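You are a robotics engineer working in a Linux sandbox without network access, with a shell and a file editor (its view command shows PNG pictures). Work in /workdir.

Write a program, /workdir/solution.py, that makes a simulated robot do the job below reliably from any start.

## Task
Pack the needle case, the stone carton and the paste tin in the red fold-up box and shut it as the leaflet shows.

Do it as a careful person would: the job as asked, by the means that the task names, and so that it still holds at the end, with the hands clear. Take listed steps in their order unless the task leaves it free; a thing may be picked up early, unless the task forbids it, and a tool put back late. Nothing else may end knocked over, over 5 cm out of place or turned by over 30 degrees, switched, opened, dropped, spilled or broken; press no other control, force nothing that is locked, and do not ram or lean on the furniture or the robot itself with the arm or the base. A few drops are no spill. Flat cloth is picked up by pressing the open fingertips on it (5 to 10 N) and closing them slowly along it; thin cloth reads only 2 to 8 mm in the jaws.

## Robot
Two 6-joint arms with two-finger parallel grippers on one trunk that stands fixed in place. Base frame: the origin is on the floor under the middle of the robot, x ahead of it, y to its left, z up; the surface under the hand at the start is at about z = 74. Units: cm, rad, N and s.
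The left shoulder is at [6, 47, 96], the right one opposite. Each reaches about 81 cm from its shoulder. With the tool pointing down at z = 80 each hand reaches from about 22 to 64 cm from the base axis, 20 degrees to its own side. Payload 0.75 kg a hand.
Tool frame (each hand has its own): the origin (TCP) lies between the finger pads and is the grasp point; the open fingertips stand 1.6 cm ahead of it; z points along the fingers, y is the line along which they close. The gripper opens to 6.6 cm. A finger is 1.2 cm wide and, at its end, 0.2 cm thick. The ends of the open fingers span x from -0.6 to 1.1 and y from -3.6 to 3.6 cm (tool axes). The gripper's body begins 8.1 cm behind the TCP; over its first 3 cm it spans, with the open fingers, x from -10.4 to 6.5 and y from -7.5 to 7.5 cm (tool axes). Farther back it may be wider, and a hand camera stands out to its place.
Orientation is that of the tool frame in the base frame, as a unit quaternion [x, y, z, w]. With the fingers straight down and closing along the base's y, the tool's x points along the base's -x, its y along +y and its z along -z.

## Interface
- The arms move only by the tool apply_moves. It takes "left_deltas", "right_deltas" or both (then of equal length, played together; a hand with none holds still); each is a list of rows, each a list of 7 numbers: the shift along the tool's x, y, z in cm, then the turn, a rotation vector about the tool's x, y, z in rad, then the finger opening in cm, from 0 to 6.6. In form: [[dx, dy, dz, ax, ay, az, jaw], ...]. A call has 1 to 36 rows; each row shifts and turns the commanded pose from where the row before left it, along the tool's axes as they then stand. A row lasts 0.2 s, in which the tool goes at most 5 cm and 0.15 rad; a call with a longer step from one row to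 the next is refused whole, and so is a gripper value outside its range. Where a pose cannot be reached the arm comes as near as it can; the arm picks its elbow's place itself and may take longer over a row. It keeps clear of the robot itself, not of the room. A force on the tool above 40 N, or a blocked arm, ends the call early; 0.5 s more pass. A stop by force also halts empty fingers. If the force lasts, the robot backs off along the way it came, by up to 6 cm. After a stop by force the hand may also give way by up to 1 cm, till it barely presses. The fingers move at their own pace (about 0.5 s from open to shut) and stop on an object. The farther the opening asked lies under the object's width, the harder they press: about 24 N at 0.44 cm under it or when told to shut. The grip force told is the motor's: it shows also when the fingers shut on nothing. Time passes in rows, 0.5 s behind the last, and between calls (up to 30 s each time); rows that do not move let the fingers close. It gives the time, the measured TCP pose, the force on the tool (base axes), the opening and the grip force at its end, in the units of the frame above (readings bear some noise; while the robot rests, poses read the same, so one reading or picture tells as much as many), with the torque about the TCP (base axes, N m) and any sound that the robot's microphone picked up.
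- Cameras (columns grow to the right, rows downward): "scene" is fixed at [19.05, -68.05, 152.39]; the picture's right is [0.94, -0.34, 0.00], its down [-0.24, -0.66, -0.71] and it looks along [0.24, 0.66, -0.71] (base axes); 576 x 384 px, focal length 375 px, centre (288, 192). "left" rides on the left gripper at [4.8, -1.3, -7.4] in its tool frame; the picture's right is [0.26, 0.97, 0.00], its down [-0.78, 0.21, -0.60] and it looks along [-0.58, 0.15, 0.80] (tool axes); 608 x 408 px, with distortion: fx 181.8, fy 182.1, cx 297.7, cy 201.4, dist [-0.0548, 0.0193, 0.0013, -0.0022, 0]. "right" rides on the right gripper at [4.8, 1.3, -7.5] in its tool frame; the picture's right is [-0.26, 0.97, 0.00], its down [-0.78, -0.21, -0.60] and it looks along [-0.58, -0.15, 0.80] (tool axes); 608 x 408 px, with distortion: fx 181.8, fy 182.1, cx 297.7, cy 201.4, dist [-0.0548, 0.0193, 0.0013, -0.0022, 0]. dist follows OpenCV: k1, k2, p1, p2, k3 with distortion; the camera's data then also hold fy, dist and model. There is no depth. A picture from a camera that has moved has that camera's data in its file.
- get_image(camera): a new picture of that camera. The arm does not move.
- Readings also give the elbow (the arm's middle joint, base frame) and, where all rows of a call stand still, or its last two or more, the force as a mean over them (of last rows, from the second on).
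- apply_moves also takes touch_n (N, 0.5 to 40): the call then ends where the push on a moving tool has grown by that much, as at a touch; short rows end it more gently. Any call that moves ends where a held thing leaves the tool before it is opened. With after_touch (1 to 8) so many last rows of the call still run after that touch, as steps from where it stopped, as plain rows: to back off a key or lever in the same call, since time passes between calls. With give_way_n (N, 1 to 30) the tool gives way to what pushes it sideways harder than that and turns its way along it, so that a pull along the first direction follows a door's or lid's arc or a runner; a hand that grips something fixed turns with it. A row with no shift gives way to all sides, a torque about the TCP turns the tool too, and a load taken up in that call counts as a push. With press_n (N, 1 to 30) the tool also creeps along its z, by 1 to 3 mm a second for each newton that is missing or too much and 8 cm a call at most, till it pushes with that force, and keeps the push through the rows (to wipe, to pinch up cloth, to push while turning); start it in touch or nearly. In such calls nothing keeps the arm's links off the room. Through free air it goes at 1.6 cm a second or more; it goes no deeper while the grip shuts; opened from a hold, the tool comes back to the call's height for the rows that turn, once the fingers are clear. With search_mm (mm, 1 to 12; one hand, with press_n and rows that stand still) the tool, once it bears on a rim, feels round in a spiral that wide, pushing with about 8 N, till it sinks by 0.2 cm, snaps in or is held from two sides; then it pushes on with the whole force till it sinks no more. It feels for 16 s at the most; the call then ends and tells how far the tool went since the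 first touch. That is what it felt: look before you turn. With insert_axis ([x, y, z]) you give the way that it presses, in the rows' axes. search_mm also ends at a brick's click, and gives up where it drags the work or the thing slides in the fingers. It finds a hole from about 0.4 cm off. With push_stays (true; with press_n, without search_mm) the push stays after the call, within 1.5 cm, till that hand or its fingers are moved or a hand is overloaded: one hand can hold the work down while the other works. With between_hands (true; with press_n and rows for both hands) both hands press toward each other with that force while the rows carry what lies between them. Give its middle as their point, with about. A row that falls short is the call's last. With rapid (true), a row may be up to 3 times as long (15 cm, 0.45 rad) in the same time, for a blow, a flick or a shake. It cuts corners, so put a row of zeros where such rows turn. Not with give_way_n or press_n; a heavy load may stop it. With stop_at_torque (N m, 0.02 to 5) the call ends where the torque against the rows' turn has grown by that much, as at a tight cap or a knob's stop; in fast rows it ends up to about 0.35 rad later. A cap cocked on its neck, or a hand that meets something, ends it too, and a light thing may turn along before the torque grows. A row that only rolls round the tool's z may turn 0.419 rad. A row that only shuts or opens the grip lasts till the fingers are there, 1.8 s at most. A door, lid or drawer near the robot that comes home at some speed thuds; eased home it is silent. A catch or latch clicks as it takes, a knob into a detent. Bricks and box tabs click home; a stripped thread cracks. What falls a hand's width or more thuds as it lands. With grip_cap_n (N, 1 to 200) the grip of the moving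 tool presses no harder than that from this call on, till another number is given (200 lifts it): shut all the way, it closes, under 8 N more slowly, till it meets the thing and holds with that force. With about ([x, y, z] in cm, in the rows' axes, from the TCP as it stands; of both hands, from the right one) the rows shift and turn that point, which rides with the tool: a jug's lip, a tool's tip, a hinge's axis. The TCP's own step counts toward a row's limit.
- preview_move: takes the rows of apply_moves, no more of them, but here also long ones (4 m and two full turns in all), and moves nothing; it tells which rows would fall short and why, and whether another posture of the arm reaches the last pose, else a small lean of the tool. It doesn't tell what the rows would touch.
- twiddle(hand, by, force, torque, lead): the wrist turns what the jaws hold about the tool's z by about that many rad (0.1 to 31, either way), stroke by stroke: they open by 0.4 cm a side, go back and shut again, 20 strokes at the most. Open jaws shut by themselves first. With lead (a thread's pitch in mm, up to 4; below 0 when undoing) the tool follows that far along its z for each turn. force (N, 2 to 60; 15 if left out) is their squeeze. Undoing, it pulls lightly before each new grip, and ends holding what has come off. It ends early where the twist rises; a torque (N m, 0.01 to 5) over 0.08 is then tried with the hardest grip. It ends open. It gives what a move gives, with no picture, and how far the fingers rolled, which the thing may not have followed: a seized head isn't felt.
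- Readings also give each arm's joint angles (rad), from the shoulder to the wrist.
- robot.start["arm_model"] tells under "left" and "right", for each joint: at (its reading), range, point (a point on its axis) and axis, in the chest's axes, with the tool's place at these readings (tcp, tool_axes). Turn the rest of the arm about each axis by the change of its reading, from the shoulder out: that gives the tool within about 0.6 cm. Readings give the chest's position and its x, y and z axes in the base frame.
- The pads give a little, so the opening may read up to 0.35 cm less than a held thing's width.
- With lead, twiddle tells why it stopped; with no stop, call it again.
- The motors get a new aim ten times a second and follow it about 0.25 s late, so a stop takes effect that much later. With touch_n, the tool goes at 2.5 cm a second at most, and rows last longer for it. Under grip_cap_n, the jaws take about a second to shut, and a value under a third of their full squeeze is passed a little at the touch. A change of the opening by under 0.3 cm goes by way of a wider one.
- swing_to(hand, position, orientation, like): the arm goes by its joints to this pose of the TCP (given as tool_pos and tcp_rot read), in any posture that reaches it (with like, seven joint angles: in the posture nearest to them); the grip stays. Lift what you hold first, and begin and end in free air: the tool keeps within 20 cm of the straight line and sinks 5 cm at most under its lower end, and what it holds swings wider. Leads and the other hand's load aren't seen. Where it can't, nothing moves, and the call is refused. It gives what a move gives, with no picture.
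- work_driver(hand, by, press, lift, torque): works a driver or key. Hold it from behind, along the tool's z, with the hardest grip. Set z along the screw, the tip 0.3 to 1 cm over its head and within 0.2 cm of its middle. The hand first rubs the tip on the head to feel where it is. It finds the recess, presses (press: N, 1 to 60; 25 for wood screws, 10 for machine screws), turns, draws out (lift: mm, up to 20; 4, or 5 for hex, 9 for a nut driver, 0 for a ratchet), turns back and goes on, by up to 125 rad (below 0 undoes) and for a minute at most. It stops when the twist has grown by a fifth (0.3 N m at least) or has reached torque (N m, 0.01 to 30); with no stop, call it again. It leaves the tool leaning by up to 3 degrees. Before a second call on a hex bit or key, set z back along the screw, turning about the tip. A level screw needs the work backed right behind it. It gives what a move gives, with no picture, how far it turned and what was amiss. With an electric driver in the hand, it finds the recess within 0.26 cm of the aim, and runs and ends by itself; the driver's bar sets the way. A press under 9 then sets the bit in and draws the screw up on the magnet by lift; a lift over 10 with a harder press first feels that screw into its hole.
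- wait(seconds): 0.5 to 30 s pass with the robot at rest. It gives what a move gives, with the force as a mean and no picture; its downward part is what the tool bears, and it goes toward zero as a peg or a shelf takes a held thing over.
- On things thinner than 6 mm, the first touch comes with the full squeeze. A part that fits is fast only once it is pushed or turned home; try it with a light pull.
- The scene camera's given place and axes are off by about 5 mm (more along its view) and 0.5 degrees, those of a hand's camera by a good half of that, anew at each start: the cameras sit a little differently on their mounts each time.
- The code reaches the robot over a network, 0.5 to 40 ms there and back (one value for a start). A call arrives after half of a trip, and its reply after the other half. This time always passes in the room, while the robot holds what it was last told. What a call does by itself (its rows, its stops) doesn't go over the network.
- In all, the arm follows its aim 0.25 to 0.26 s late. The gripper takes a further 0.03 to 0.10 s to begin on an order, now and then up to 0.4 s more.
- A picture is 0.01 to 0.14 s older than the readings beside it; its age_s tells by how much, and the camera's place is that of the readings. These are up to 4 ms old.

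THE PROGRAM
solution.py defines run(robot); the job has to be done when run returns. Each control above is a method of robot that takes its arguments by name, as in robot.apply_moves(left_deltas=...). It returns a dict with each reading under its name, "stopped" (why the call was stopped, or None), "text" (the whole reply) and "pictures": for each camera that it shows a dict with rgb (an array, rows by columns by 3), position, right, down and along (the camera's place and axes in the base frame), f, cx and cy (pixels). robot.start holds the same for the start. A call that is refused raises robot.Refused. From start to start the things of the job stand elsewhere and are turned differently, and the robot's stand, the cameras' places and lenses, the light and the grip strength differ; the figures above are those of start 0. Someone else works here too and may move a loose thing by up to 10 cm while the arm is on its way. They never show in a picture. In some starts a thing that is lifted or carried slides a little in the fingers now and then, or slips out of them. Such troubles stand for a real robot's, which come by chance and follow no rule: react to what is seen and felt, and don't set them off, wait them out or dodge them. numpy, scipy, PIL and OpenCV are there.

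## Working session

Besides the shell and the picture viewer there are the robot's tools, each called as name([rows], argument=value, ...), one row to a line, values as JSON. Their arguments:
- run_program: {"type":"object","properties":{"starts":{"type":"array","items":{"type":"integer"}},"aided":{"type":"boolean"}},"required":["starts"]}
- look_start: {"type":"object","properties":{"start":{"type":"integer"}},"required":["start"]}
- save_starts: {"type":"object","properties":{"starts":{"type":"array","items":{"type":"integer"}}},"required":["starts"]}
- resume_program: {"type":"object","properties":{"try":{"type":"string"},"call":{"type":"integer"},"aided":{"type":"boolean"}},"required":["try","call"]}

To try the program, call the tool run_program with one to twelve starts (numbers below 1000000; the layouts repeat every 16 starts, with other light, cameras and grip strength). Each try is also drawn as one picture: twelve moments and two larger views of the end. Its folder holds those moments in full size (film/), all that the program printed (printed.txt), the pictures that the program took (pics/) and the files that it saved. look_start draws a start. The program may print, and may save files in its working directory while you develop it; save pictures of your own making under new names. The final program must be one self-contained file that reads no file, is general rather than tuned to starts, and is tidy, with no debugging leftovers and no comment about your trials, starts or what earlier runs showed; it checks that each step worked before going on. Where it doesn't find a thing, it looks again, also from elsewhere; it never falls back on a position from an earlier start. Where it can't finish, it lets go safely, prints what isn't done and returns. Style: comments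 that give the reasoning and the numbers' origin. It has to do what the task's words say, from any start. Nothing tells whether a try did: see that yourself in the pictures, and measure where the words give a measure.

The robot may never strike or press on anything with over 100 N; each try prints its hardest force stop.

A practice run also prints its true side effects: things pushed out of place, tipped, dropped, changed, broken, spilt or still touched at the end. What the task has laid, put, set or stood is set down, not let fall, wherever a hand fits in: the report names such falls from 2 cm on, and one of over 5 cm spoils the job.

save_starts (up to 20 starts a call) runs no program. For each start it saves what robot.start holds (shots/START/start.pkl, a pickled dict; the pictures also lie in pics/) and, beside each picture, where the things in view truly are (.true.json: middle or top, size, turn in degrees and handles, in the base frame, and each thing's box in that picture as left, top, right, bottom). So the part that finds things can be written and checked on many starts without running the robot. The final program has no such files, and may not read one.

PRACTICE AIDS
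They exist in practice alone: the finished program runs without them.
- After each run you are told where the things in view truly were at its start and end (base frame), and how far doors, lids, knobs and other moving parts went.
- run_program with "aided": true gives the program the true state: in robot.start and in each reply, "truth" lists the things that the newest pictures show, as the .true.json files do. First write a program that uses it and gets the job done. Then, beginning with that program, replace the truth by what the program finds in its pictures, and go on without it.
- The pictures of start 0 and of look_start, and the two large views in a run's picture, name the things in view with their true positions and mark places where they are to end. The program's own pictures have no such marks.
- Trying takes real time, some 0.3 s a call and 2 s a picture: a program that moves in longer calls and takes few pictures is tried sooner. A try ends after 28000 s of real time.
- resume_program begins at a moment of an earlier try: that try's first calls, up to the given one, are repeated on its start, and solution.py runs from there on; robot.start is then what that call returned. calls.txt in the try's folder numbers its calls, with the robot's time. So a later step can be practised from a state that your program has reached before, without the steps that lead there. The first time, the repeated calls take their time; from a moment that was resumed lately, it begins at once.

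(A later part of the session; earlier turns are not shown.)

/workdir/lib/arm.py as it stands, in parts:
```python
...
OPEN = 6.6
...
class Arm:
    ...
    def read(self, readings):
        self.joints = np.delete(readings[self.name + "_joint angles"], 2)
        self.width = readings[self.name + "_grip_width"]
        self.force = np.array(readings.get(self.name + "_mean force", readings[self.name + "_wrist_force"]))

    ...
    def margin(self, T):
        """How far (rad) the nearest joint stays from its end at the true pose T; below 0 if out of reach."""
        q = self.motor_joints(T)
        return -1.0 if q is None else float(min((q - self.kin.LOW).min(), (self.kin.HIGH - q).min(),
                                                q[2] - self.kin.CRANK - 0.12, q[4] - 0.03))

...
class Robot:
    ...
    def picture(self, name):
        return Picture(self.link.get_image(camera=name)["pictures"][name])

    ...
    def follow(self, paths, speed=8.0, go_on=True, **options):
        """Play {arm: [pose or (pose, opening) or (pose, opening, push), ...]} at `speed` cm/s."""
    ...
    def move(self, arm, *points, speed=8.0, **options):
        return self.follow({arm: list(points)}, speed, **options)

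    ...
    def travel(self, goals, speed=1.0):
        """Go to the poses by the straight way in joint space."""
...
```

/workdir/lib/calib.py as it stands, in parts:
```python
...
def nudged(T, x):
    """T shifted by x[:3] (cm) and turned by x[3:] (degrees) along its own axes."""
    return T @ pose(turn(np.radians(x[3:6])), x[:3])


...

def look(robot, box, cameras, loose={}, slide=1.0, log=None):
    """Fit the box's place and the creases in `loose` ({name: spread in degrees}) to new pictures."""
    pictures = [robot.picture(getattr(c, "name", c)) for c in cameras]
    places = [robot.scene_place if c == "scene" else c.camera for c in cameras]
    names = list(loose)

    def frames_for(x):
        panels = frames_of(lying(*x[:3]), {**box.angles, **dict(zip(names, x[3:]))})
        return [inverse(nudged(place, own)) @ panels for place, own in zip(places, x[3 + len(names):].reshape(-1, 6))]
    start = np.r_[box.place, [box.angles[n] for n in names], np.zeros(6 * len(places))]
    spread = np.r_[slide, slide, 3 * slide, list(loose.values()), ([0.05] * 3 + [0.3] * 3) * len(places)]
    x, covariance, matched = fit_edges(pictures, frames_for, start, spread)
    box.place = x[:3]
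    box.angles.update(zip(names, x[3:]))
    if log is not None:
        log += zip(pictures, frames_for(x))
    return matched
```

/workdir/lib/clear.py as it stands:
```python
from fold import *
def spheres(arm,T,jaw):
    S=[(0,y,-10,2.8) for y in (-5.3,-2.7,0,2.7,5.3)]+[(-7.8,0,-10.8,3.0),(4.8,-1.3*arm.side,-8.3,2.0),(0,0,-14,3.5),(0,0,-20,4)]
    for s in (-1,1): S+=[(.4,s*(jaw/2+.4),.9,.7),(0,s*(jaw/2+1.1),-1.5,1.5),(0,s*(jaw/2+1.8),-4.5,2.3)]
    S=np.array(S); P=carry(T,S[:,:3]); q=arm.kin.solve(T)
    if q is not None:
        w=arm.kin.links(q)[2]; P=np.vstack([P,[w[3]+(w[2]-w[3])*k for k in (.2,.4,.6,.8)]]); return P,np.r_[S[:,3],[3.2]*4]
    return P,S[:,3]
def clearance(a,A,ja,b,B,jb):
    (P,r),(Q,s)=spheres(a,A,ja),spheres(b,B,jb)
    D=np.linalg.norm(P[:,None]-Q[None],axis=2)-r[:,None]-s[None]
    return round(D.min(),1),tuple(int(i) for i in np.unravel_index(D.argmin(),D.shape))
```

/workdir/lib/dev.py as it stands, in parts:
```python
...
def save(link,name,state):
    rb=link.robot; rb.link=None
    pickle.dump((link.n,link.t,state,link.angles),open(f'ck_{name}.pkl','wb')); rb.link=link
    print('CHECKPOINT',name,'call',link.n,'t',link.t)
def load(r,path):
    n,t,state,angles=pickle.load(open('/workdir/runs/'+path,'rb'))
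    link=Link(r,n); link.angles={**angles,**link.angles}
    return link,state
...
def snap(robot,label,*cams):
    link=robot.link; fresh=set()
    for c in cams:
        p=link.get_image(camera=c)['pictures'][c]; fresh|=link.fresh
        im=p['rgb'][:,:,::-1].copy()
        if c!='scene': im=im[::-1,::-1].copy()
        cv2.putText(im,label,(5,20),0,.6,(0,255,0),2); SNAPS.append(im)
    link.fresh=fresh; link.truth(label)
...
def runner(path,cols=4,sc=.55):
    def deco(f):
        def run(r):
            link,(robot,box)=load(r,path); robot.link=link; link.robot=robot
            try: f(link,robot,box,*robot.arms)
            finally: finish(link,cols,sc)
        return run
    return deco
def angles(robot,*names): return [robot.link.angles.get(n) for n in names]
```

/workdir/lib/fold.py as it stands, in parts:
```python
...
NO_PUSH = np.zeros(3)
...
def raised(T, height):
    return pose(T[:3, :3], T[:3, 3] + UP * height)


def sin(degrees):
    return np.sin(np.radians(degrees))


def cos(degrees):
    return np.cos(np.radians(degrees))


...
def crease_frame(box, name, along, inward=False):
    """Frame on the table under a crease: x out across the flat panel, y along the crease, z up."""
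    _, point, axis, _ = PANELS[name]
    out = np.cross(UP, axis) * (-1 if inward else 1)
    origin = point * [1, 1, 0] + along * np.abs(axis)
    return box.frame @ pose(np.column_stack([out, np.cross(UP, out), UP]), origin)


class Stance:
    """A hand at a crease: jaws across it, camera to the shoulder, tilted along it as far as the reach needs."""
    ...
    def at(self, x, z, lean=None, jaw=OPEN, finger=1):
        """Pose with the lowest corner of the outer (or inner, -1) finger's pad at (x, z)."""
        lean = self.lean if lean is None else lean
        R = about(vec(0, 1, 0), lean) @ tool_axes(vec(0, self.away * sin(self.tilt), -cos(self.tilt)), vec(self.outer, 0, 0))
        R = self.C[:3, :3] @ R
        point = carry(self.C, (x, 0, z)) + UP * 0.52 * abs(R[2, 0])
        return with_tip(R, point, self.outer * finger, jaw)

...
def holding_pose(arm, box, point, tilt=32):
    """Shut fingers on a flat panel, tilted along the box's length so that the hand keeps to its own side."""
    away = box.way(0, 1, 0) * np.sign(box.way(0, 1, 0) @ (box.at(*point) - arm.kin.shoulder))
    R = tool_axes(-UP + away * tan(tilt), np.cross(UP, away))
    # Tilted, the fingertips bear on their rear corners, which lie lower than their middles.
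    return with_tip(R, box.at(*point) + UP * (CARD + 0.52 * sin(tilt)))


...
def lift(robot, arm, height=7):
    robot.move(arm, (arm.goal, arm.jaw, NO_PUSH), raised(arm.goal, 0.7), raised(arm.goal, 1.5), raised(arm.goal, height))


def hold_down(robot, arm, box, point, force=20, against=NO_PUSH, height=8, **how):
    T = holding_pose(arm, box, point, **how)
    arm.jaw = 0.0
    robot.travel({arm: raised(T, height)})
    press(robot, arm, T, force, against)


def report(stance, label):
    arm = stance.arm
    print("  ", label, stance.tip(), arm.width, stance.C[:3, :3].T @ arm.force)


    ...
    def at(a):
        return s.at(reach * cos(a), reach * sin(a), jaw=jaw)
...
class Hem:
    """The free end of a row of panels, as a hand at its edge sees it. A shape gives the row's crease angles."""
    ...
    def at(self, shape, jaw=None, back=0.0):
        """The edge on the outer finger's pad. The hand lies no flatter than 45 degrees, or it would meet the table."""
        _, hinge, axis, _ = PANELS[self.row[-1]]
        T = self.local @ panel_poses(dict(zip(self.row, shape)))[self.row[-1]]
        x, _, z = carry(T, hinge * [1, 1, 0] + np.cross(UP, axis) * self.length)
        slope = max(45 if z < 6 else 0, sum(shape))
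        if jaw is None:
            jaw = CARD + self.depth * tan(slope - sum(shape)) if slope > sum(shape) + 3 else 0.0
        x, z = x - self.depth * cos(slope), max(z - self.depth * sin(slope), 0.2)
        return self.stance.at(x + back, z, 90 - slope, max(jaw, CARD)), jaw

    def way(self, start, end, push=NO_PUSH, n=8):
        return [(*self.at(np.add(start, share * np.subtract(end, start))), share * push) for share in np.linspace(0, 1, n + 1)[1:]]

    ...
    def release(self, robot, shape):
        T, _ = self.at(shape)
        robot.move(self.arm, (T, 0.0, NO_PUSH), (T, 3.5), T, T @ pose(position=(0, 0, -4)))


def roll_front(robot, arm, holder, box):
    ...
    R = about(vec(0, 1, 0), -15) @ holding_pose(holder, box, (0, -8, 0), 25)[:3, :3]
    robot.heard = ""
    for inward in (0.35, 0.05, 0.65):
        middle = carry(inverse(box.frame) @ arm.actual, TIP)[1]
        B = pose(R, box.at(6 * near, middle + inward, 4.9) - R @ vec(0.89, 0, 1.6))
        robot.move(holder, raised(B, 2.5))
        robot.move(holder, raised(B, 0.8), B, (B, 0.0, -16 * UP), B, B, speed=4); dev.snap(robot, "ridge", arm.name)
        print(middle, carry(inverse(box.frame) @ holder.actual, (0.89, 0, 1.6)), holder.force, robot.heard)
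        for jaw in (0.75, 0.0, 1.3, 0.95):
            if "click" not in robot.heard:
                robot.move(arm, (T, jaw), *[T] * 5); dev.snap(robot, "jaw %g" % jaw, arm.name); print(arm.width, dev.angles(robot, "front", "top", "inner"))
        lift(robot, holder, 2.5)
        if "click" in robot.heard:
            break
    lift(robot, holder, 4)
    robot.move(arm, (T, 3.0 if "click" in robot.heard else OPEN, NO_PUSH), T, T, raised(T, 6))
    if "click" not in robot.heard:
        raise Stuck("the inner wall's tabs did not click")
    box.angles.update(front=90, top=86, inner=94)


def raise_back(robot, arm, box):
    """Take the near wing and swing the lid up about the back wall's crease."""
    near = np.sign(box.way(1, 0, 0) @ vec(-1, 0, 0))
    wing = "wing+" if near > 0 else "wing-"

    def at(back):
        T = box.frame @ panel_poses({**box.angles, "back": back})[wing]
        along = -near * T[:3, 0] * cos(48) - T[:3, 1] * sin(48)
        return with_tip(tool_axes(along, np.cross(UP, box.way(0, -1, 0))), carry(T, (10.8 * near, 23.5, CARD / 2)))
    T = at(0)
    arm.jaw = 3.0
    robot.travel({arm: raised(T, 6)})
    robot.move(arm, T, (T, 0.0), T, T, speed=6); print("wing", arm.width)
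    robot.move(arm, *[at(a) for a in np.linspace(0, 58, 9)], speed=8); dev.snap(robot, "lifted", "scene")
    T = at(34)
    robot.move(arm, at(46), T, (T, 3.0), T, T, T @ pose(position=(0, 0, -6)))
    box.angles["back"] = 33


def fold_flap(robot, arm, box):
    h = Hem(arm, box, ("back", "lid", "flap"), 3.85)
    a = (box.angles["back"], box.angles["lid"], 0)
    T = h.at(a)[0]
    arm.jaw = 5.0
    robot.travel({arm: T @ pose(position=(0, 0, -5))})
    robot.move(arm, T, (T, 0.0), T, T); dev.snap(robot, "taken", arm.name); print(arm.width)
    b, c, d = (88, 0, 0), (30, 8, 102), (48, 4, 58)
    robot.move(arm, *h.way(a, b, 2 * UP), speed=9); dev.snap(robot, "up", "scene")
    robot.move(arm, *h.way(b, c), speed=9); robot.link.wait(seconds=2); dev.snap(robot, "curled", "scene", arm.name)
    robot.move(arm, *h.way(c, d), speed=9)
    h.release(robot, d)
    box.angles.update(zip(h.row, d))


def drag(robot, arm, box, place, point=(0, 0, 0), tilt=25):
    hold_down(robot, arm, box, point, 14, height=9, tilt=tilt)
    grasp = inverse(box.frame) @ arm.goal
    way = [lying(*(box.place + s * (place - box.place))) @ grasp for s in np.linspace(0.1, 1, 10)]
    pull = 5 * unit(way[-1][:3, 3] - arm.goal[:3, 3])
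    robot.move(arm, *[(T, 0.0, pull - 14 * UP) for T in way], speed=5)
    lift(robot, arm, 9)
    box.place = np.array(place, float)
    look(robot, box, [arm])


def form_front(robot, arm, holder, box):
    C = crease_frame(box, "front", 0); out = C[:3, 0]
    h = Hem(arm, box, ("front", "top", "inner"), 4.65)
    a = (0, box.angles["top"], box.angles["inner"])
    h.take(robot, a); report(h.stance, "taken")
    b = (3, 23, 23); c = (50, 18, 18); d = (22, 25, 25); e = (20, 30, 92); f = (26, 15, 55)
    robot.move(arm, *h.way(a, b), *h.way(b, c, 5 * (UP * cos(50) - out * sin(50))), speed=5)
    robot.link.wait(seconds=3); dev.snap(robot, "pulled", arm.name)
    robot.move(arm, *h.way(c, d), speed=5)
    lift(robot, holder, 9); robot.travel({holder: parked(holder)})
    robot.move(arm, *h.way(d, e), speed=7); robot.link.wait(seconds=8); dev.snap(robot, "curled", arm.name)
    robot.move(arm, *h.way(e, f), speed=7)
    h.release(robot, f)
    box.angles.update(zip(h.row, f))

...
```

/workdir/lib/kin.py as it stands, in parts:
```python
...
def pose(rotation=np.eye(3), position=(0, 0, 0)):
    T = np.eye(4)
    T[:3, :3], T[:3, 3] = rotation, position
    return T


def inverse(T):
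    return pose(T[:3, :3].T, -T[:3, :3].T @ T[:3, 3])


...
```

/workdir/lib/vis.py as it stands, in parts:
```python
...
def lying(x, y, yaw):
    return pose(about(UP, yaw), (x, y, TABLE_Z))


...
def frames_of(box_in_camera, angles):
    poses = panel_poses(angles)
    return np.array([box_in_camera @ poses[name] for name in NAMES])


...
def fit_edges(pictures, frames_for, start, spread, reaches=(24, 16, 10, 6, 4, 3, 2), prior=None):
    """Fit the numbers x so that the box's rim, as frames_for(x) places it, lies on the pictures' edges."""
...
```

```bash
cd /workdir && python3 - <<'E'
s=open('lib/fold.py').read()
s=s.replace('''        for jaw in (0.75, 0.0, 1.3, 0.95):''','''        for jaw in (0.0, 1.3, 0.0, 1.5):''')
s=s.replace('''        lift(robot, holder, 2.5)
        if "click" in robot.heard:''','''        if "click" in robot.heard:
            robot.follow({arm: [(T, 1.5)] * 6, holder: [(B, 0.0, -22 * UP)] * 6})
        lift(robot, holder, 2.5)
        if "click" in robot.heard:''')
s=s.replace('''np.linspace(0, 58, 9)], speed=8)''','''np.linspace(0, 82, 11)], speed=9)''')
s=s.replace('''    T = at(34)
    robot.move(arm, at(46), T, (T, 3.0), T, T, T @ pose(position=(0, 0, -6)))
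    box.angles["back"] = 33
''','''    T = at(36)
    robot.move(arm, *[at(a) for a in (70, 58, 46)], T, (T, 3.0), T, T, T @ pose(position=(0, 0, -7)), speed=9)
    box.angles["back"] = 28
''')
a=s.index('def fold_flap'); b=s.index('def drag')
s=s[:a]+'''def fold_flap(robot, arm, box):
    h = Hem(arm, box, ("back", "lid", "flap"), 3.85)
    back, lid = box.angles["back"], box.angles["lid"]
    a = (back - 2, lid, max(35 - back - lid, 0))
    T = h.at(a)[0]
    arm.jaw = OPEN
    robot.travel({arm: T @ pose(position=(0, 0, -6))})
    robot.move(arm, T, (T, 0.0), T, T, T); dev.snap(robot, "taken", arm.name); print(arm.width)
    b, c, d = (20, 12, 30), (14, 8, 115), (30, 3, 66)
    robot.move(arm, *h.way(a, b), *h.way(b, c), speed=9); robot.link.wait(seconds=3); dev.snap(robot, "curled", "scene", arm.name)
    robot.move(arm, *h.way(c, d), speed=9)
    h.release(robot, d)
    box.angles.update(zip(h.row, d))


def shut_lid(robot, front_arm, back_arm, box):
    rear = Stance(back_arm, crease_frame(box, "back", 0), [], tilts=(0,)) if False else Stance(back_arm, crease_frame(box, "back", 0), [(0, 4)], tilts=(0,))
    fore = Stance(front_arm, crease_frame(box, "front", 0), [(0, 4)], tilts=(0,))

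    def on_lid(back, lid, r, lean, jaw, off=0.3):
        total = back + lid
        x, z = WALL * cos(back) + r * cos(total) + off * sin(total), 0.15 + WALL * sin(back) + r * sin(total) - off * cos(total)
        return rear.at(x, z, lean, jaw, -1), jaw
    front_arm.jaw = back_arm.jaw = 0.0
    back, lid = box.angles["back"], box.angles["lid"]
    T, _ = on_lid(back - 4, lid, 13.3, 68, 0.0, 1.0)
    robot.travel({front_arm: fore.at(2.5, 9, 50, 0), back_arm: T @ pose(position=(0, 0, -8))})
    robot.follow({front_arm: [fore.at(2.5, 3.5, 50, 0), fore.at(0.45, 3, 50, 0)], back_arm: [T @ pose(position=(0, 0, -4)), T]})
    dev.snap(robot, "under", back_arm.name)
    shapes = np.array([(back, lid, 13.3, 68, 0), (50, 10, 13, 68, 0), (62, 28, 11, 66, 1), (72, 38, 7.5, 65, 5.5), (80, 40, 5.8, 65, OPEN)])
    robot.move(back_arm, *[on_lid(*(a + s * (b - a))) for a, b in zip(shapes, shapes[1:]) for s in (0.25, 0.5, 0.75, 1)])
    dev.snap(robot, "raised", back_arm.name, "scene")
    push = -2.5 * rear.C[:3, 0]
    robot.move(back_arm, (rear.at(0.1, 3.8, 65), OPEN, push), speed=4); dev.snap(robot, "wall", "scene"); report(rear, "wall")
    robot.move(back_arm, *[rear.at(0.1, 3.8, lean) for lean in np.linspace(60, 34, 6)], speed=5); dev.snap(robot, "low", "scene", front_arm.name); report(rear, "low")
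    dev.save(robot.link, "low", (robot, box))
    tuck_flap(robot, front_arm, back_arm, box)


def tuck_flap(robot, front_arm, back_arm, box):
    fore = Stance(front_arm, crease_frame(box, "front", 0), [(0, 4)], tilts=(0,))
    out = fore.C[:3, 0]
    robot.move(front_arm, fore.at(5, 5, 50, 0), (fore.at(5, 11.5, 50, 3.2), 3.2), fore.at(2, 10.3, 50, 3.2), fore.at(0.2, 9.3, 50, 3.2), speed=6); dev.snap(robot, "at flap", front_arm.name)
    robot.move(front_arm, fore.at(-1.2, 8.6, 50, 3.2), (fore.at(-2.4, 8.2, 50, 3.2), 3.2, -1.5 * out), speed=3); dev.snap(robot, "pushed", front_arm.name); report(fore, "pushed")
    robot.move(front_arm, fore.at(-1.9, 6.8, 50, 3.2), fore.at(-1.6, 5.7, 50, 3.2), speed=3); dev.snap(robot, "entered", front_arm.name); report(fore, "entered")
    robot.move(front_arm, (fore.at(-3.4, 8.0, 33, 4.4, -1), 4.4, NO_PUSH), fore.at(-3.2, 7, 28, 4.4, -1), fore.at(-3.0, 5.2, 25, 4.4, -1),
               (fore.at(-3.0, 5.1, 25, 4.4, -1), 4.4, -9 * UP), speed=3); dev.snap(robot, "shut", front_arm.name, "scene")
    robot.move(back_arm, (back_arm.goal, OPEN, NO_PUSH), back_arm.goal @ pose(position=(0, 0, -2)), back_arm.goal @ pose(position=(0, 0, -10)))
    lift(robot, front_arm, 10)
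    box.angles.update(back=90, lid=90, flap=90)


'''+s[b:]
s=s.replace('''Stance(back_arm, crease_frame(box, "back", 0), [], tilts=(0,)) if False else ''','')
s=s.replace("slope = max(45 if z < 6 else 0, sum(shape))","slope = max(np.interp(z, [2, 10], [45, 25]), sum(shape))")
open('lib/fold.py','w').write(s)
s=open('lib/calib.py').read()
a=s.index('def look(')
s=s[:a]+'''def look(robot, box, cameras, loose={}, slide=1.0, log=None, maybe=()):
    """Fit the box's place and the creases in `loose` ({name: spread in degrees}) to new pictures."""
    pictures = [robot.picture(getattr(c, "name", c)) for c in cameras]
    places = [robot.scene_place if c == "scene" else c.camera for c in cameras]
    names = list(loose)

    def frames_for(x):
        panels = frames_of(lying(*x[:3]), {**box.angles, **dict(zip(names, x[3:]))})
        return [inverse(nudged(place, own)) @ panels for place, own in zip(places, x[3 + len(names):].reshape(-1, 6))]
    spread = np.r_[slide, slide, 3 * slide, list(loose.values()), ([0.05] * 3 + [0.3] * 3) * len(places)]
    fits = []
    for other in ({}, *maybe):
        start = np.r_[box.place, [other.get(n, box.angles[n]) for n in names], np.zeros(6 * len(places))]
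        fits.append(fit_edges(pictures, frames_for, start, spread))
    if maybe:
        print("   fits", [(np.round(f[0][3:3 + len(names)]), round(f[2])) for f in fits])
    x, covariance, matched = max(fits, key=lambda fit: fit[2])
    box.place = x[:3]
    box.angles.update(zip(names, x[3:]))
    if log is not None:
        log += zip(pictures, frames_for(x))
    return matched
'''
open('lib/calib.py','w').write(s)
E
cat > solution.py <<'E'
import sys; sys.path.insert(0,'/workdir/lib')
from fold import *
@dev.runner('047_start9/ck_front.pkl',4,.5)
def run(link,robot,box,L,R):
    robot.travel({R:raised(holding_pose(R,box,(5,22,0)),12)})
    hold_down(robot,L,box,(0,-1,0),16,height=9,tilt=25)
    look(robot,box,[R]); print(box.place)
    raise_back(robot,R,box)
    robot.travel({R:raised(holding_pose(R,box,(0,35,0),40),20)})
    look(robot,box,[R,'scene'],{'back':6,'lid':5},maybe=[{'back':a} for a in (4,12,20,36,44)]); print(box.angles['back'],box.angles['lid']); dev.snap(robot,'rest','right')
    dev.save(link,'back',(robot,box))
    box.angles.update(back=link.angles['back'],lid=link.angles['lid'])
    fold_flap(robot,R,box)
    lift(robot,L,12)
    dev.snap(robot,'done','right','scene')
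    dev.save(link,'flap',(robot,box))
    box.angles.update(back=link.angles['back'],lid=link.angles['lid'])
    shut_lid(robot,L,R,box)
    dev.snap(robot,'end','left','right')
    link.wait(seconds=20)
    dev.snap(robot,'later','left','right')
E
cat > t3.py <<'E'
import sys; sys.path.insert(0,'lib')
from clear import *
import pickle
n,t,(robot,box),ang=pickle.load(open('runs/047_start9/ck_front.pkl','rb'))
L,R=robot.arms
rear=Stance(R,crease_frame(box,"back",0),[(0,4)],tilts=(0,)); fore=Stance(L,crease_frame(box,"front",0),[(0,4)],tilts=(0,))
print([round(R.margin(rear.at(*a)),2) for a in ((25,10,68),(17,7,68),(10,14,68),(0,3.8,65),(0,3.8,34))])
print([round(L.margin(fore.at(*a)),2) for a in ((2.5,9,50),(.4,3,50),(-2.4,8,50),(1,3,25))])
h=Hem(R,box,("back","lid","flap"),3.85); print([round(R.margin(h.at(s)[0]),2) for s in ((26,0,7),(20,12,30),(14,8,115),(30,3,66))])
print(clearance(L,fore.at(-3,5.1,25,4.4,-1),4.4,R,rear.at(.1,3.8,34),6.6))
E
python3 t3.py
```

```text
[0.75, 0.67, 0.84, 0.51, 0.58]
[0.64, 0.61, 0.57, 0.51]
[0.79, 0.87, 0.45, 0.86]
(np.float64(6.9), (11, 13))
```

resume_program(try="047_start9", call=324, aided=true)

```text
start 9: the program ran to its end; ended at 763 s after 53 calls; force stops 0; side effects: sampler lid is still touched; picture: runs/048_start9/film.png
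truly, at the start (base frame, cm): needle case middle [55.4, 38.8, 74.9], turned 116.0 degrees; red fold-up box inside top [44.0, 9.5, 74.3], turned -180.0 degrees; stone carton middle [51.8, -41.3, 75.0], turned 166.0 degrees; paste tin middle [37.2, 41.7, 75.0], turned -68.0 degrees; red fold-up box middle [44.0, 9.6, 74.1], turned -180.0 degrees; red fold-up box inner wall middle [44.0, 26.1, 74.1], turned to 0.0 degrees (shut 90.0, open 0.0); red fold-up box wall top middle [44.0, 23.5, 74.1], turned to -0.0 degrees (shut 90.0, open 0.0); red fold-up box right back ear middle [32.5, -1.4, 74.1], turned to 0.0 degrees (shut 90.0, open 0.0); red fold-up box right lid wing middle [33.5, -12.3, 74.1], turned to 0.0 degrees (shut 90.0, open 0.0); red fold-up box front wall middle [44.0, 20.7, 74.1], turned to -0.0 degrees (shut 90.0, open 0.0); red fold-up box right front ear middle [32.4, 20.9, 74.1], turned to -0.0 degrees (shut 90.0, open 0.0); red fold-up box left front ear middle [55.5, 20.9, 74.1], turned to -0.0 degrees (shut 90.0, open 0.0); red fold-up box right side middle [32.4, 9.6, 74.1], turned to 0.0 degrees (shut 90.0, open 0.0); red fold-up box lid middle [44.0, -12.0, 74.1], turned to 0.0 degrees (shut 90.0, open 0.0); red fold-up box back wall middle [44.0, -1.4, 74.1], turned to -0.0 degrees (shut 90.0, open 0.0); red fold-up box lid flap middle [44.1, -22.1, 74.1], turned to 0.0 degrees (shut 90.0, open 0.0)
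truly, at the end (base frame, cm): needle case middle [55.4, 38.8, 74.9], turned 116.0 degrees; red fold-up box inside top [37.8, 0.7, 74.3], turned -178.0 degrees; stone carton middle [51.8, -41.3, 75.0], turned 166.0 degrees; paste tin middle [37.2, 41.7, 75.0], turned -68.0 degrees; red fold-up box middle [37.8, 0.9, 74.1], turned -178.0 degrees; red fold-up box lid middle [38.1, -7.5, 85.9], turned to 51.4 degrees (shut 90.0, open 0.0); red fold-up box lid flap middle [37.9, -2.8, 93.4], turned to 76.6 degrees (shut 90.0, open 0.0); red fold-up box left lid wing middle [46.4, -5.4, 85.6], turned to 100.6 degrees (shut 90.0, open 0.0); red fold-up box right lid wing middle [29.5, -5.9, 85.6], turned to 93.3 degrees (shut 90.0, open 0.0); red fold-up box wall top middle [37.6, 9.3, 79.0], turned to 82.4 degrees (shut 90.0, open 0.0); red fold-up box back wall middle [38.1, -9.0, 76.2], turned to 58.4 degrees (shut 90.0, open 0.0); red fold-up box inner wall middle [37.6, 8.9, 76.7], turned to 96.7 degrees (shut 90.0, open 0.0); red fold-up box front wall middle [37.6, 9.6, 76.6], turned to 89.4 degrees (shut 90.0, open 0.0); red fold-up box right back ear middle [31.6, -7.7, 76.6], turned to 89.0 degrees (shut 90.0, open 0.0); red fold-up box left back ear middle [44.6, -7.2, 76.6], turned to 88.9 degrees (shut 90.0, open 0.0); red fold-up box right side middle [28.6, 0.6, 76.6], turned to 88.8 degrees (shut 90.0, open 0.0)
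truly, parts that move: red fold-up box inner wall turns from 90 (shut) to 0 (open) degrees: 0 at the start, 0 to 123.8 on the way, 96.7 at the end; red fold-up box wall top turns from 90 (shut) to 0 (open) degrees: -0 at the start, -0 to 82.5 on the way, 82.4 at the end; red fold-up box right back ear turns from 90 (shut) to 0 (open) degrees: 0 at the start, 0 to 90.1 on the way, 89 at the end; red fold-up box right lid wing turns from 90 (shut) to 0 (open) degrees: 0 at the start, 0 to 97.4 on the way, 93.3 at the end; red fold-up box front wall turns from 90 (shut) to 0 (open) degrees: -0 at the start, -0 to 90.8 on the way, 89.4 at the end; red fold-up box right front ear turns from 90 (shut) to 0 (open) degrees: -0 at the start, -0 to 95.4 on the way, 89.6 at the end; red fold-up box left front ear turns from 90 (shut) to 0 (open) degrees: -0 at the start, -0 to 91.8 on the way, 89.6 at the end; red fold-up box right side turns from 90 (shut) to 0 (open) degrees: 0 at the start, 0 to 88.9 on the way, 88.8 at the end
[ 37.66   3.   181.72]
wing 0.2
  TRUE lifted #333 t=681 [37.5, 2.7, 74.1] -178.0 tilt 0 {'back': 79.2, 'back ear+': 88.7, 'back ear-': 90.8, 'front': 89.5, 'front ear+': '(89.6)', 'front ear-': '(89.6)', 'inner': 96.9, 'lid': 5.2, 'side+': 88.9, 'side-': 88.9, 'top': 82.1, 'wing+': 94.5, 'wing-': '(101.6)'}
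   fits [(array([25.,  1.]), 300), (array([22.,  5.]), 293), (array([23.,  4.]), 296), (array([24.,  2.]), 298), (array([26., -1.]), 299), (array([41., -1.]), 129)]
25.125319287823533 0.7920297360482507
  TRUE rest #338 t=687 [37.5, 2.7, 74.1] -178.0 tilt 0 {'back': 25.2, 'lid': 0.8, 'wing+': 93.4}
CHECKPOINT back call 338 t 687.3
  TRUE taken #341 t=696 [37.5, 2.7, 74.1] -178.0 tilt 0 {'back': 22.8, 'flap': 9.2}
0.2
  TRUE curled #345 t=705 [37.5, 2.7, 74.1] -178.0 tilt 0 {'back': 18.7, 'flap': 116.7, 'lid': 2.3}
  TRUE done #350 t=712 [37.6, 2.6, 74.1] -178.0 tilt 0 {'back': '(26.8)', 'flap': 65.4, 'lid': 1.0}
CHECKPOINT flap call 350 t 712.4
  TRUE under #353 t=719 [37.9, 3.1, 74.1] 179.0 tilt 0 {'back': 23.2, 'lid': 0.1}
  TRUE raised #356 t=724 [37.9, 3.1, 74.1] 179.0 tilt 0 {'back': 90.6, 'back ear+': 90.1, 'lid': 18.2}
  TRUE wall #358 t=725 [37.9, 3.0, 74.3] 179.0 tilt 1 {'lid': 27.9}
   wall [0.03 0.27 3.97] 6.6 [ 7.22 -4.32  3.6 ]
  TRUE low #361 t=727 [37.8, 3.1, 74.1] 178.0 tilt 0 {'lid': 62.4}
   low [0.11 0.15 4.09] 6.6 [ 5.22 -4.33  3.1 ]
CHECKPOINT low call 361 t 727.0
  TRUE at flap #363 t=731 [37.7, 3.2, 74.1] 178.0 tilt 0 {'back': 89.4, 'flap': 79.3, 'lid': 64.4}
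  TRUE pushed #365 t=733 [38.3, 3.0, 74.2] 177.0 tilt 0 {'back': 84.4, 'flap': 142.8, 'lid': 70.6}
   pushed [-1.34 -0.91  7.95] 3.1 [19.71  4.34  6.7 ]
  TRUE entered #367 t=734 [37.9, 3.3, 74.1] 178.0 tilt 0 {'flap': 129.8, 'lid': 69.4}
   entered [-1.26 -0.14  5.41] 3.17 [ 0.88 -0.54  2.7 ]
  TRUE shut #370 t=738 [37.8, 3.0, 74.6] -179.0 tilt 3 {'back': 86.3, 'flap': 105.1, 'lid': 83.0}
  TRUE end #374 t=743 [37.8, 0.9, 74.1] -178.0 tilt 0 {'back': 59.1, 'back ear+': 89.0, 'back ear-': 88.9, 'flap': 76.6, 'lid': 51.5}
  TRUE later #377 t=763 [37.8, 0.9, 74.1] -178.0 tilt 0 {}
```

View /workdir/v/a.png

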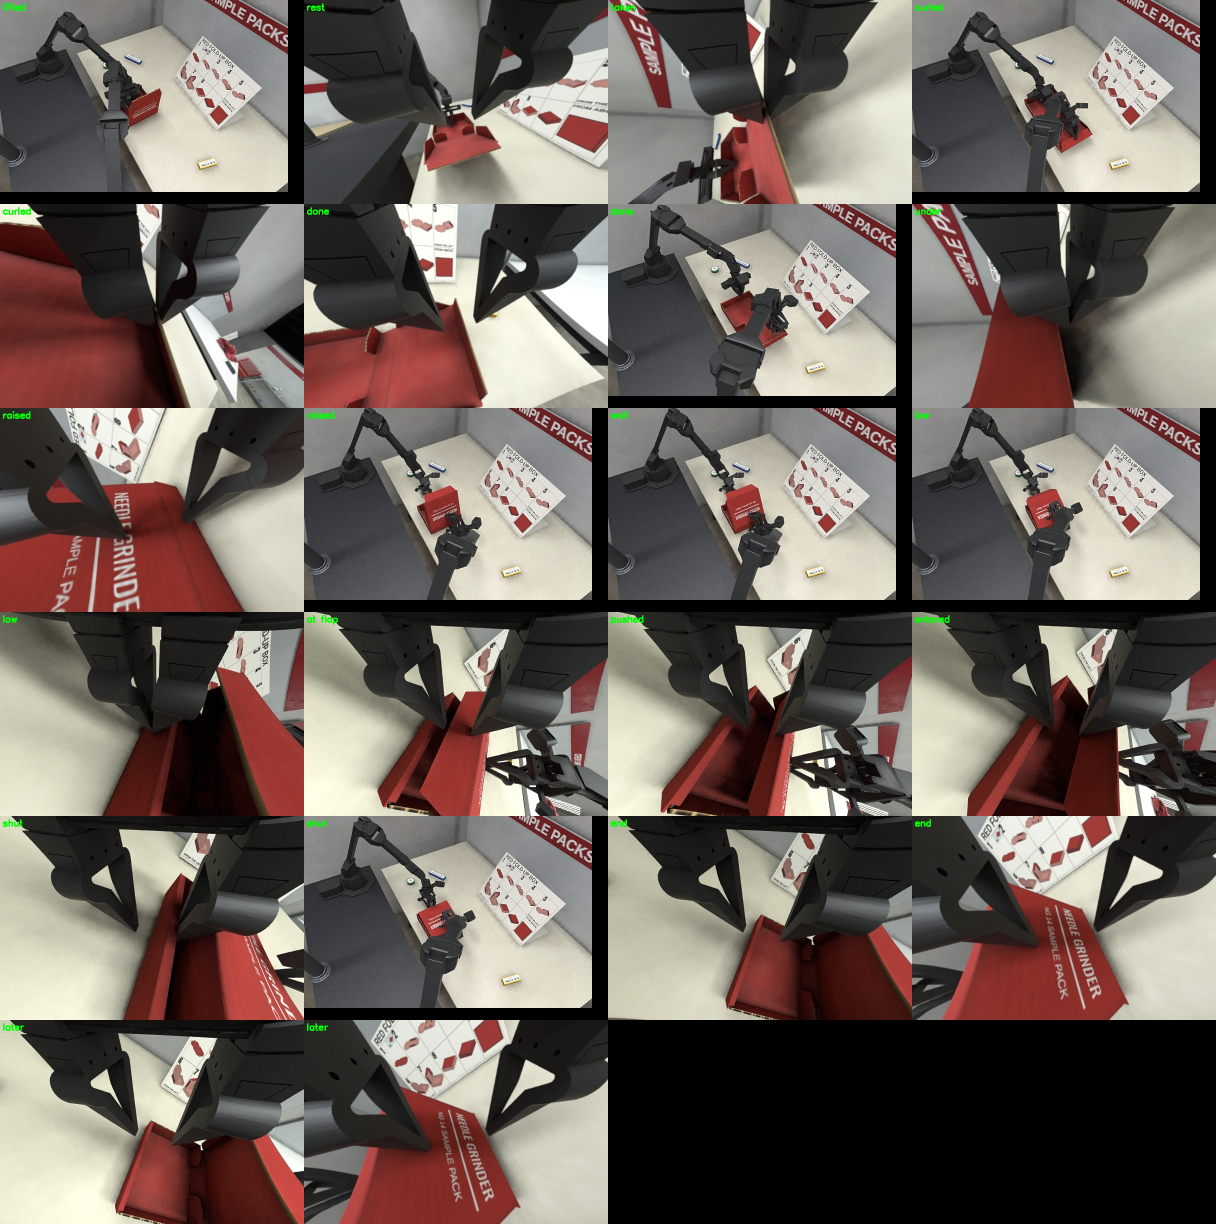

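```bash
cd /workdir && python3 - <<'E'
s=open('lib/fold.py').read()
a=s.index('def tuck_flap'); b=s.index('def drag')
s=s[:a]+'''def tuck_flap(robot, front_arm, back_arm, box):
    fore = Stance(front_arm, crease_frame(box, "front", 0), [(0, 4)], tilts=(0,))

    def on_lid(gape, lean, jaw, r=14.1):
        return fore.at(r * cos(gape) - 2 * WALL_Y, 5.1 + r * sin(gape), lean, jaw, -1), jaw
    robot.move(front_arm, fore.at(5, 5, 50, 0), (fore.at(5, 14, 35, 0), 6.2), on_lid(44, 15, 6.2), speed=9)
    robot.move(front_arm, on_lid(32, 15, 6.2), on_lid(25, 15, 6.2), on_lid(19, 16, 6.2), speed=5); dev.snap(robot, "at flap", front_arm.name)
    way = np.array([(19, 16, 6.2), (19, 20, 4.7), (19, 31, 3.4), (18, 45, 2.6)])
    robot.move(front_arm, *[on_lid(*(a + s * (b - a))) for a, b in zip(way, way[1:]) for s in (0.25, 0.5, 0.75, 1)], speed=4)
    dev.snap(robot, "pushed", front_arm.name); report(fore, "pushed")
    robot.move(front_arm, on_lid(14, 45, 2.6), on_lid(9.5, 44, 2.6), speed=3); dev.snap(robot, "entered", front_arm.name); report(fore, "entered")
    robot.move(front_arm, on_lid(9.5, 38, 3.0), on_lid(9.5, 31, 3.5), on_lid(9, 20, 4.6), on_lid(5, 20, 4.6), on_lid(0, 20, 4.6),
               (*on_lid(0, 20, 4.6), -8 * UP), speed=3); dev.snap(robot, "shut", front_arm.name, "scene"); report(fore, "shut")
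    robot.move(back_arm, (back_arm.goal, OPEN, NO_PUSH), back_arm.goal @ pose(position=(0, 0, -2)), back_arm.goal @ pose(position=(0, 0, -10)))
    dev.snap(robot, "back off", back_arm.name)
    lift(robot, front_arm, 10)
    box.angles.update(back=90, lid=90, flap=90)


'''+s[b:]
open('lib/fold.py','w').write(s)
E
cat > solution.py <<'E'
import sys; sys.path.insert(0,'/workdir/lib')
from fold import *
@dev.runner('048_start9/ck_low.pkl',4,.5)
def run(link,robot,box,L,R):
    tuck_flap(robot,L,R,box)
    dev.snap(robot,'end','left','right')
    link.wait(seconds=20)
    dev.snap(robot,'later','left','right')
E
```

```text
(no output)
```

resume_program(try="048_start9", call=361, aided=true)

```text
start 9: the program ran to its end; ended at 767 s after 18 calls; force stops 0; side effects: none; picture: runs/049_start9/film.png
truly, at the start (base frame, cm): needle case middle [55.4, 38.8, 74.9], turned 116.0 degrees; red fold-up box inside top [44.0, 9.5, 74.3], turned -180.0 degrees; stone carton middle [51.8, -41.3, 75.0], turned 166.0 degrees; paste tin middle [37.2, 41.7, 75.0], turned -68.0 degrees; red fold-up box middle [44.0, 9.6, 74.1], turned -180.0 degrees; red fold-up box inner wall middle [44.0, 26.1, 74.1], turned to 0.0 degrees (shut 90.0, open 0.0); red fold-up box wall top middle [44.0, 23.5, 74.1], turned to -0.0 degrees (shut 90.0, open 0.0); red fold-up box right back ear middle [32.5, -1.4, 74.1], turned to 0.0 degrees (shut 90.0, open 0.0); red fold-up box right lid wing middle [33.5, -12.3, 74.1], turned to 0.0 degrees (shut 90.0, open 0.0); red fold-up box front wall middle [44.0, 20.7, 74.1], turned to -0.0 degrees (shut 90.0, open 0.0); red fold-up box right front ear middle [32.4, 20.9, 74.1], turned to -0.0 degrees (shut 90.0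, open 0.0); red fold-up box left front ear middle [55.5, 20.9, 74.1], turned to -0.0 degrees (shut 90.0, open 0.0); red fold-up box right side middle [32.4, 9.6, 74.1], turned to 0.0 degrees (shut 90.0, open 0.0); red fold-up box lid middle [44.0, -12.0, 74.1], turned to 0.0 degrees (shut 90.0, open 0.0); red fold-up box back wall middle [44.0, -1.4, 74.1], turned to -0.0 degrees (shut 90.0, open 0.0); red fold-up box lid flap middle [44.1, -22.1, 74.1], turned to 0.0 degrees (shut 90.0, open 0.0)
truly, at the end (base frame, cm): needle case middle [55.4, 38.8, 74.9], turned 116.0 degrees; stone carton middle [51.8, -41.3, 75.0], turned 166.0 degrees; paste tin middle [37.2, 41.7, 75.0], turned -68.0 degrees; red fold-up box middle [38.0, 4.0, 74.1], turned 179.0 degrees; red fold-up box lid flap middle [38.1, 11.4, 79.0], turned to 90.9 degrees (shut 90.0, open 0.0); red fold-up box wall top middle [38.1, 12.3, 79.0], turned to 81.7 degrees (shut 90.0, open 0.0); red fold-up box lid middle [38.0, 3.1, 80.0], turned to 86.1 degrees (shut 90.0, open 0.0); red fold-up box inner wall middle [38.1, 11.9, 76.7], turned to 97.4 degrees (shut 90.0, open 0.0); red fold-up box back wall middle [38.0, -4.8, 76.6], turned to 86.8 degrees (shut 90.0, open 0.0); red fold-up box front wall middle [38.1, 12.6, 76.6], turned to 89.4 degrees (shut 90.0, open 0.0); red fold-up box right back ear middle [31.5, -4.3, 76.6], turned to 89.3 degrees (shut 90.0, open 0.0); red fold-up box right lid wing middle [29.5, 3.8, 78.2], turned to 93.4 degrees (shut 90.0, open 0.0); red fold-up box right side middle [28.9, 4.0, 76.6], turned to 88.9 degrees (shut 90.0, open 0.0); red fold-up box left side middle [47.2, 3.9, 76.6], turned to 88.9 degrees (shut 90.0, open 0.0); leaflet middle [78.5, -9.9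, 87.3], turned -93.0 degrees
truly, parts that move: red fold-up box inner wall turns from 90 (shut) to 0 (open) degrees: 0 at the start, 0 to 97.4 on the way, 97.4 at the end; red fold-up box wall top turns from 90 (shut) to 0 (open) degrees: -0 at the start, -0 to 82.1 on the way, 81.7 at the end; red fold-up box right back ear turns from 90 (shut) to 0 (open) degrees: 0 at the start, 0 to 90.1 on the way, 89.3 at the end; red fold-up box right lid wing turns from 90 (shut) to 0 (open) degrees: 0 at the start, 0 to 97.4 on the way, 93.4 at the end; red fold-up box front wall turns from 90 (shut) to 0 (open) degrees: -0 at the start, -0 to 90.6 on the way, 89.4 at the end; red fold-up box right front ear turns from 90 (shut) to 0 (open) degrees: -0 at the start, -0 to 90.7 on the way, 90.7 at the end; red fold-up box left front ear turns from 90 (shut) to 0 (open) degrees: -0 at the start, -0 to -0 on the way, -0 at the end; red fold-up box right side turns from 90 (shut) to 0 (open) degrees: 0 at the start, 0 to 88.9 on the way, 88.9 at the end
  TRUE at flap #364 t=733 [37.7, 3.3, 74.1] 178.0 tilt 0 {'back': 90.5, 'back ear+': 90.1, 'back ear-': 90.7, 'flap': 65.0, 'front': 89.5, 'front ear+': 89.6, 'front ear-': '(89.6)', 'inner': 97.0, 'lid': 71.7, 'side+': '(88.9)', 'side-': '(88.8)', 'top': 82.0, 'wing+': 93.4, 'wing-': 101.5}
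  TRUE pushed #366 t=736 [37.9, 3.2, 74.1] 178.0 tilt 0 {'back': 88.6, 'flap': 110.8, 'lid': 76.3}
   pushed [-1.4  -0.24  7.13] 2.64 [ 2.56 -0.91  2.4 ]
  TRUE entered #368 t=738 [37.9, 3.2, 74.1] 178.0 tilt 0 {'flap': 104.5, 'lid': 83.7}
   entered [-0.97 -0.28  5.22] 2.67 [2.66 1.39 3.5 ]
  TRUE shut #371 t=741 [38.0, 3.8, 74.1] 179.0 tilt 0 {'back': 86.8, 'back ear-': 89.3, 'flap': 91.8, 'front': 90.6, 'front ear+': 90.7, 'lid': 85.7}
   shut [ 0.67 -0.26  5.18] 4.52 [ 3.23  5.26 32.2 ]
  TRUE back off #373 t=744 [38.0, 3.8, 74.1] 179.0 tilt 0 {}
  TRUE end #376 t=746 [38.0, 4.0, 74.1] 179.0 tilt 0 {'flap': 90.9, 'front': 89.4}
  TRUE later #379 t=767 [38.0, 4.0, 74.1] 179.0 tilt 0 {}
```

View /workdir/v/a.png

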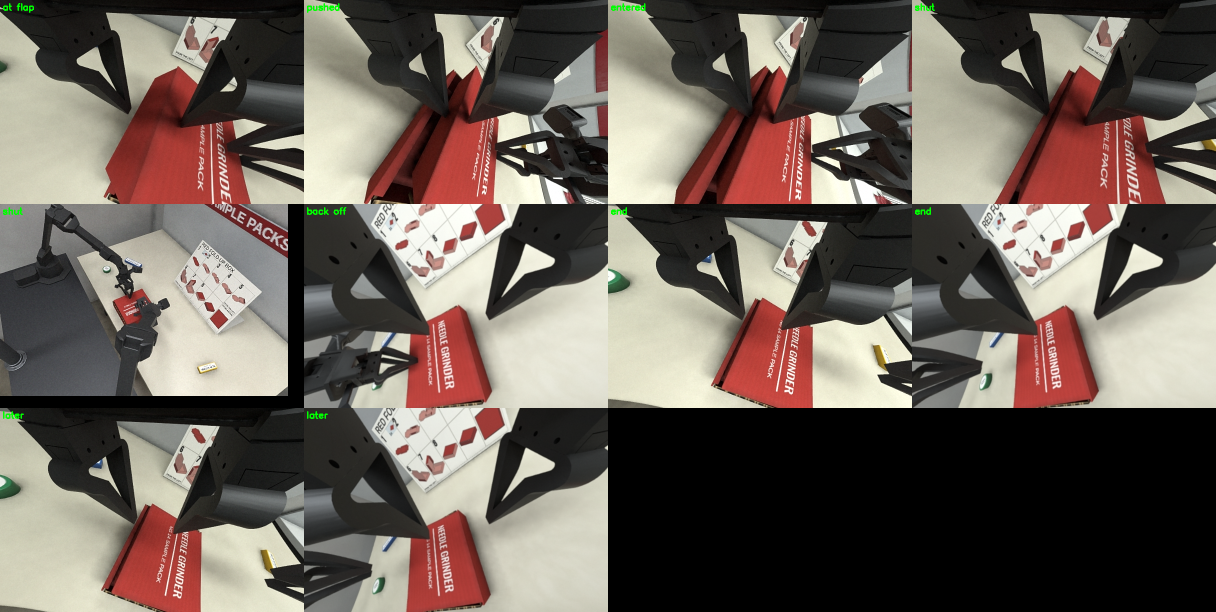

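```bash
cd /workdir && python3 - <<'E'
s=open('lib/fold.py').read()
a=s.index('    robot.move(front_arm, on_lid(9.5, 38, 3.0)'); b=s.index('    robot.move(back_arm, (back_arm.goal, OPEN, NO_PUSH)')
s=s[:a]+'''    rear = Stance(back_arm, crease_frame(box, "back", 0), [(0, 4)], tilts=(0,))
    robot.move(back_arm, rear.at(0.15, 3.8, 24), (rear.at(0.15, 3.7, 14), OPEN, -3 * UP - 1.5 * rear.C[:3, 0]), speed=5); dev.snap(robot, "down", front_arm.name); report(rear, "down")
    robot.move(front_arm, front_arm.goal @ pose(position=(0, 0, -3)), (on_lid(20, 40, 0.0, 13.5)[0], 0.0), speed=6)
    T = on_lid(0, 40, 0.0, 14.0)[0]
    robot.move(front_arm, raised(T, 1.5), T, (T, 0.0, -9 * UP), T, T, speed=4); dev.snap(robot, "shut", front_arm.name, "scene"); report(fore, "shut")
    robot.move(back_arm, (back_arm.goal, OPEN, -5 * rear.C[:3, 0]), back_arm.goal, back_arm.goal); dev.snap(robot, "back", back_arm.name); report(rear, "back")
'''+s[b:]
s=s.replace("on_lid(9.5, 44, 2.6), speed=3)","on_lid(10.5, 44, 2.6), speed=3)")
open('lib/fold.py','w').write(s)
E
```

```text
(no output)
```

resume_program(try="048_start9", call=361, aided=true)

```text
start 9: the program ran to its end; ended at 771 s after 23 calls; force stops 0; side effects: none; picture: runs/050_start9/film.png
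truly, at the start (base frame, cm): needle case middle [55.4, 38.8, 74.9], turned 116.0 degrees; red fold-up box inside top [44.0, 9.5, 74.3], turned -180.0 degrees; stone carton middle [51.8, -41.3, 75.0], turned 166.0 degrees; paste tin middle [37.2, 41.7, 75.0], turned -68.0 degrees; red fold-up box middle [44.0, 9.6, 74.1], turned -180.0 degrees; red fold-up box inner wall middle [44.0, 26.1, 74.1], turned to 0.0 degrees (shut 90.0, open 0.0); red fold-up box wall top middle [44.0, 23.5, 74.1], turned to -0.0 degrees (shut 90.0, open 0.0); red fold-up box right back ear middle [32.5, -1.4, 74.1], turned to 0.0 degrees (shut 90.0, open 0.0); red fold-up box right lid wing middle [33.5, -12.3, 74.1], turned to 0.0 degrees (shut 90.0, open 0.0); red fold-up box front wall middle [44.0, 20.7, 74.1], turned to -0.0 degrees (shut 90.0, open 0.0); red fold-up box right front ear middle [32.4, 20.9, 74.1], turned to -0.0 degrees (shut 90.0, open 0.0); red fold-up box left front ear middle [55.5, 20.9, 74.1], turned to -0.0 degrees (shut 90.0, open 0.0); red fold-up box right side middle [32.4, 9.6, 74.1], turned to 0.0 degrees (shut 90.0, open 0.0); red fold-up box lid middle [44.0, -12.0, 74.1], turned to 0.0 degrees (shut 90.0, open 0.0); red fold-up box back wall middle [44.0, -1.4, 74.1], turned to -0.0 degrees (shut 90.0, open 0.0); red fold-up box lid flap middle [44.1, -22.1, 74.1], turned to 0.0 degrees (shut 90.0, open 0.0)
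truly, at the end (base frame, cm): needle case middle [55.4, 38.8, 74.9], turned 116.0 degrees; red fold-up box inside top [37.9, 2.7, 74.3], turned 179.0 degrees; stone carton middle [51.8, -41.3, 75.0], turned 166.0 degrees; paste tin middle [37.2, 41.7, 75.0], turned -68.0 degrees; red fold-up box middle [37.9, 2.9, 74.1], turned 179.0 degrees; red fold-up box wall top middle [38.0, 11.2, 79.0], turned to 81.8 degrees (shut 90.0, open 0.0); red fold-up box inner wall middle [38.0, 10.9, 76.7], turned to 97.3 degrees (shut 90.0, open 0.0); red fold-up box lid middle [37.9, 2.3, 78.6], turned to 93.8 degrees (shut 90.0, open 0.0); red fold-up box back wall middle [37.7, -5.8, 76.6], turned to 88.5 degrees (shut 90.0, open 0.0); red fold-up box front wall middle [38.0, 11.6, 76.6], turned to 89.5 degrees (shut 90.0, open 0.0); red fold-up box lid flap middle [38.0, 10.4, 76.3], turned to 86.1 degrees (shut 90.0, open 0.0); red fold-up box right front ear middle [31.8, 11.4, 76.6], turned to 89.6 degrees (shut 90.0, open 0.0); red fold-up box right back ear middle [31.2, -5.3, 76.6], turned to 89.5 degrees (shut 90.0, open 0.0); red fold-up box right lid wing middle [29.3, 2.7, 76.8], turned to 93.3 degrees (shut 90.0, open 0.0); red fold-up box left side middle [47.0, 2.7, 76.6], turned to 89.5 degrees (shut 90.0, open 0.0); red fold-up box right side middle [28.7, 3.1, 76.6], turned to 89.5 degrees (shut 90.0, open 0.0)
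truly, parts that move: red fold-up box inner wall turns from 90 (shut) to 0 (open) degrees: 0 at the start, 0 to 97.3 on the way, 97.3 at the end; red fold-up box wall top turns from 90 (shut) to 0 (open) degrees: -0 at the start, -0 to 82 on the way, 81.8 at the end; red fold-up box right back ear turns from 90 (shut) to 0 (open) degrees: 0 at the start, 0 to 90.1 on the way, 89.5 at the end; red fold-up box right lid wing turns from 90 (shut) to 0 (open) degrees: 0 at the start, 0 to 93.4 on the way, 93.3 at the end; red fold-up box front wall turns from 90 (shut) to 0 (open) degrees: -0 at the start, -0 to 89.5 on the way, 89.5 at the end; red fold-up box right front ear turns from 90 (shut) to 0 (open) degrees: -0 at the start, -0 to 89.6 on the way, 89.6 at the end; red fold-up box left front ear turns from 90 (shut) to 0 (open) degrees: -0 at the start, -0 to -0 on the way, -0 at the end; red fold-up box right side turns from 90 (shut) to 0 (open) degrees: 0 at the start, 0 to 89.5 on the way, 89.5 at the end
  TRUE at flap #364 t=733 [37.7, 3.3, 74.1] 178.0 tilt 0 {'back': 90.5, 'back ear+': '(90.1)', 'back ear-': '(90.7)', 'flap': 65.0, 'front': 89.5, 'front ear+': 89.6, 'front ear-': '(89.6)', 'inner': 97.0, 'lid': 71.6, 'side+': 88.9, 'side-': '(88.8)', 'top': 82.0, 'wing+': 93.4, 'wing-': '(101.5)'}
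  TRUE pushed #366 t=736 [37.9, 3.2, 74.1] 178.0 tilt 0 {'back': 89.2, 'flap': 115.3, 'lid': 75.5}
   pushed [-1.54 -0.17  7.23] 2.44 [ 3.16 -1.04  4.3 ]
  TRUE entered #368 t=738 [37.8, 3.2, 74.1] 178.0 tilt 0 {'flap': 105.6, 'lid': 83.1}
   entered [-0.99 -0.19  5.31] 2.64 [5.84 3.15 3.3 ]
  TRUE down #370 t=739 [37.8, 2.8, 74.1] 179.0 tilt 0 {'flap': 86.2, 'lid': 93.7}
   down [ 0.5  -0.21  3.38] 6.6 [ 7.77 -5.34  7.  ]
  TRUE shut #374 t=744 [37.8, 2.9, 74.1] 179.0 tilt 0 {}
   shut [-2.76  0.06  4.55] 0.0 [-1.8  -0.15 11.43]
  TRUE back #376 t=745 [37.8, 2.9, 74.1] 179.0 tilt 0 {}
   back [ 0.16 -0.15  3.42] 6.6 [ 4.85 -0.28 -4.81]
  TRUE back off #378 t=748 [37.8, 2.9, 74.1] 179.0 tilt 0 {}
  TRUE end #381 t=750 [37.9, 2.9, 74.1] 179.0 tilt 0 {}
  TRUE later #384 t=771 [37.9, 2.9, 74.1] 179.0 tilt 0 {}
```

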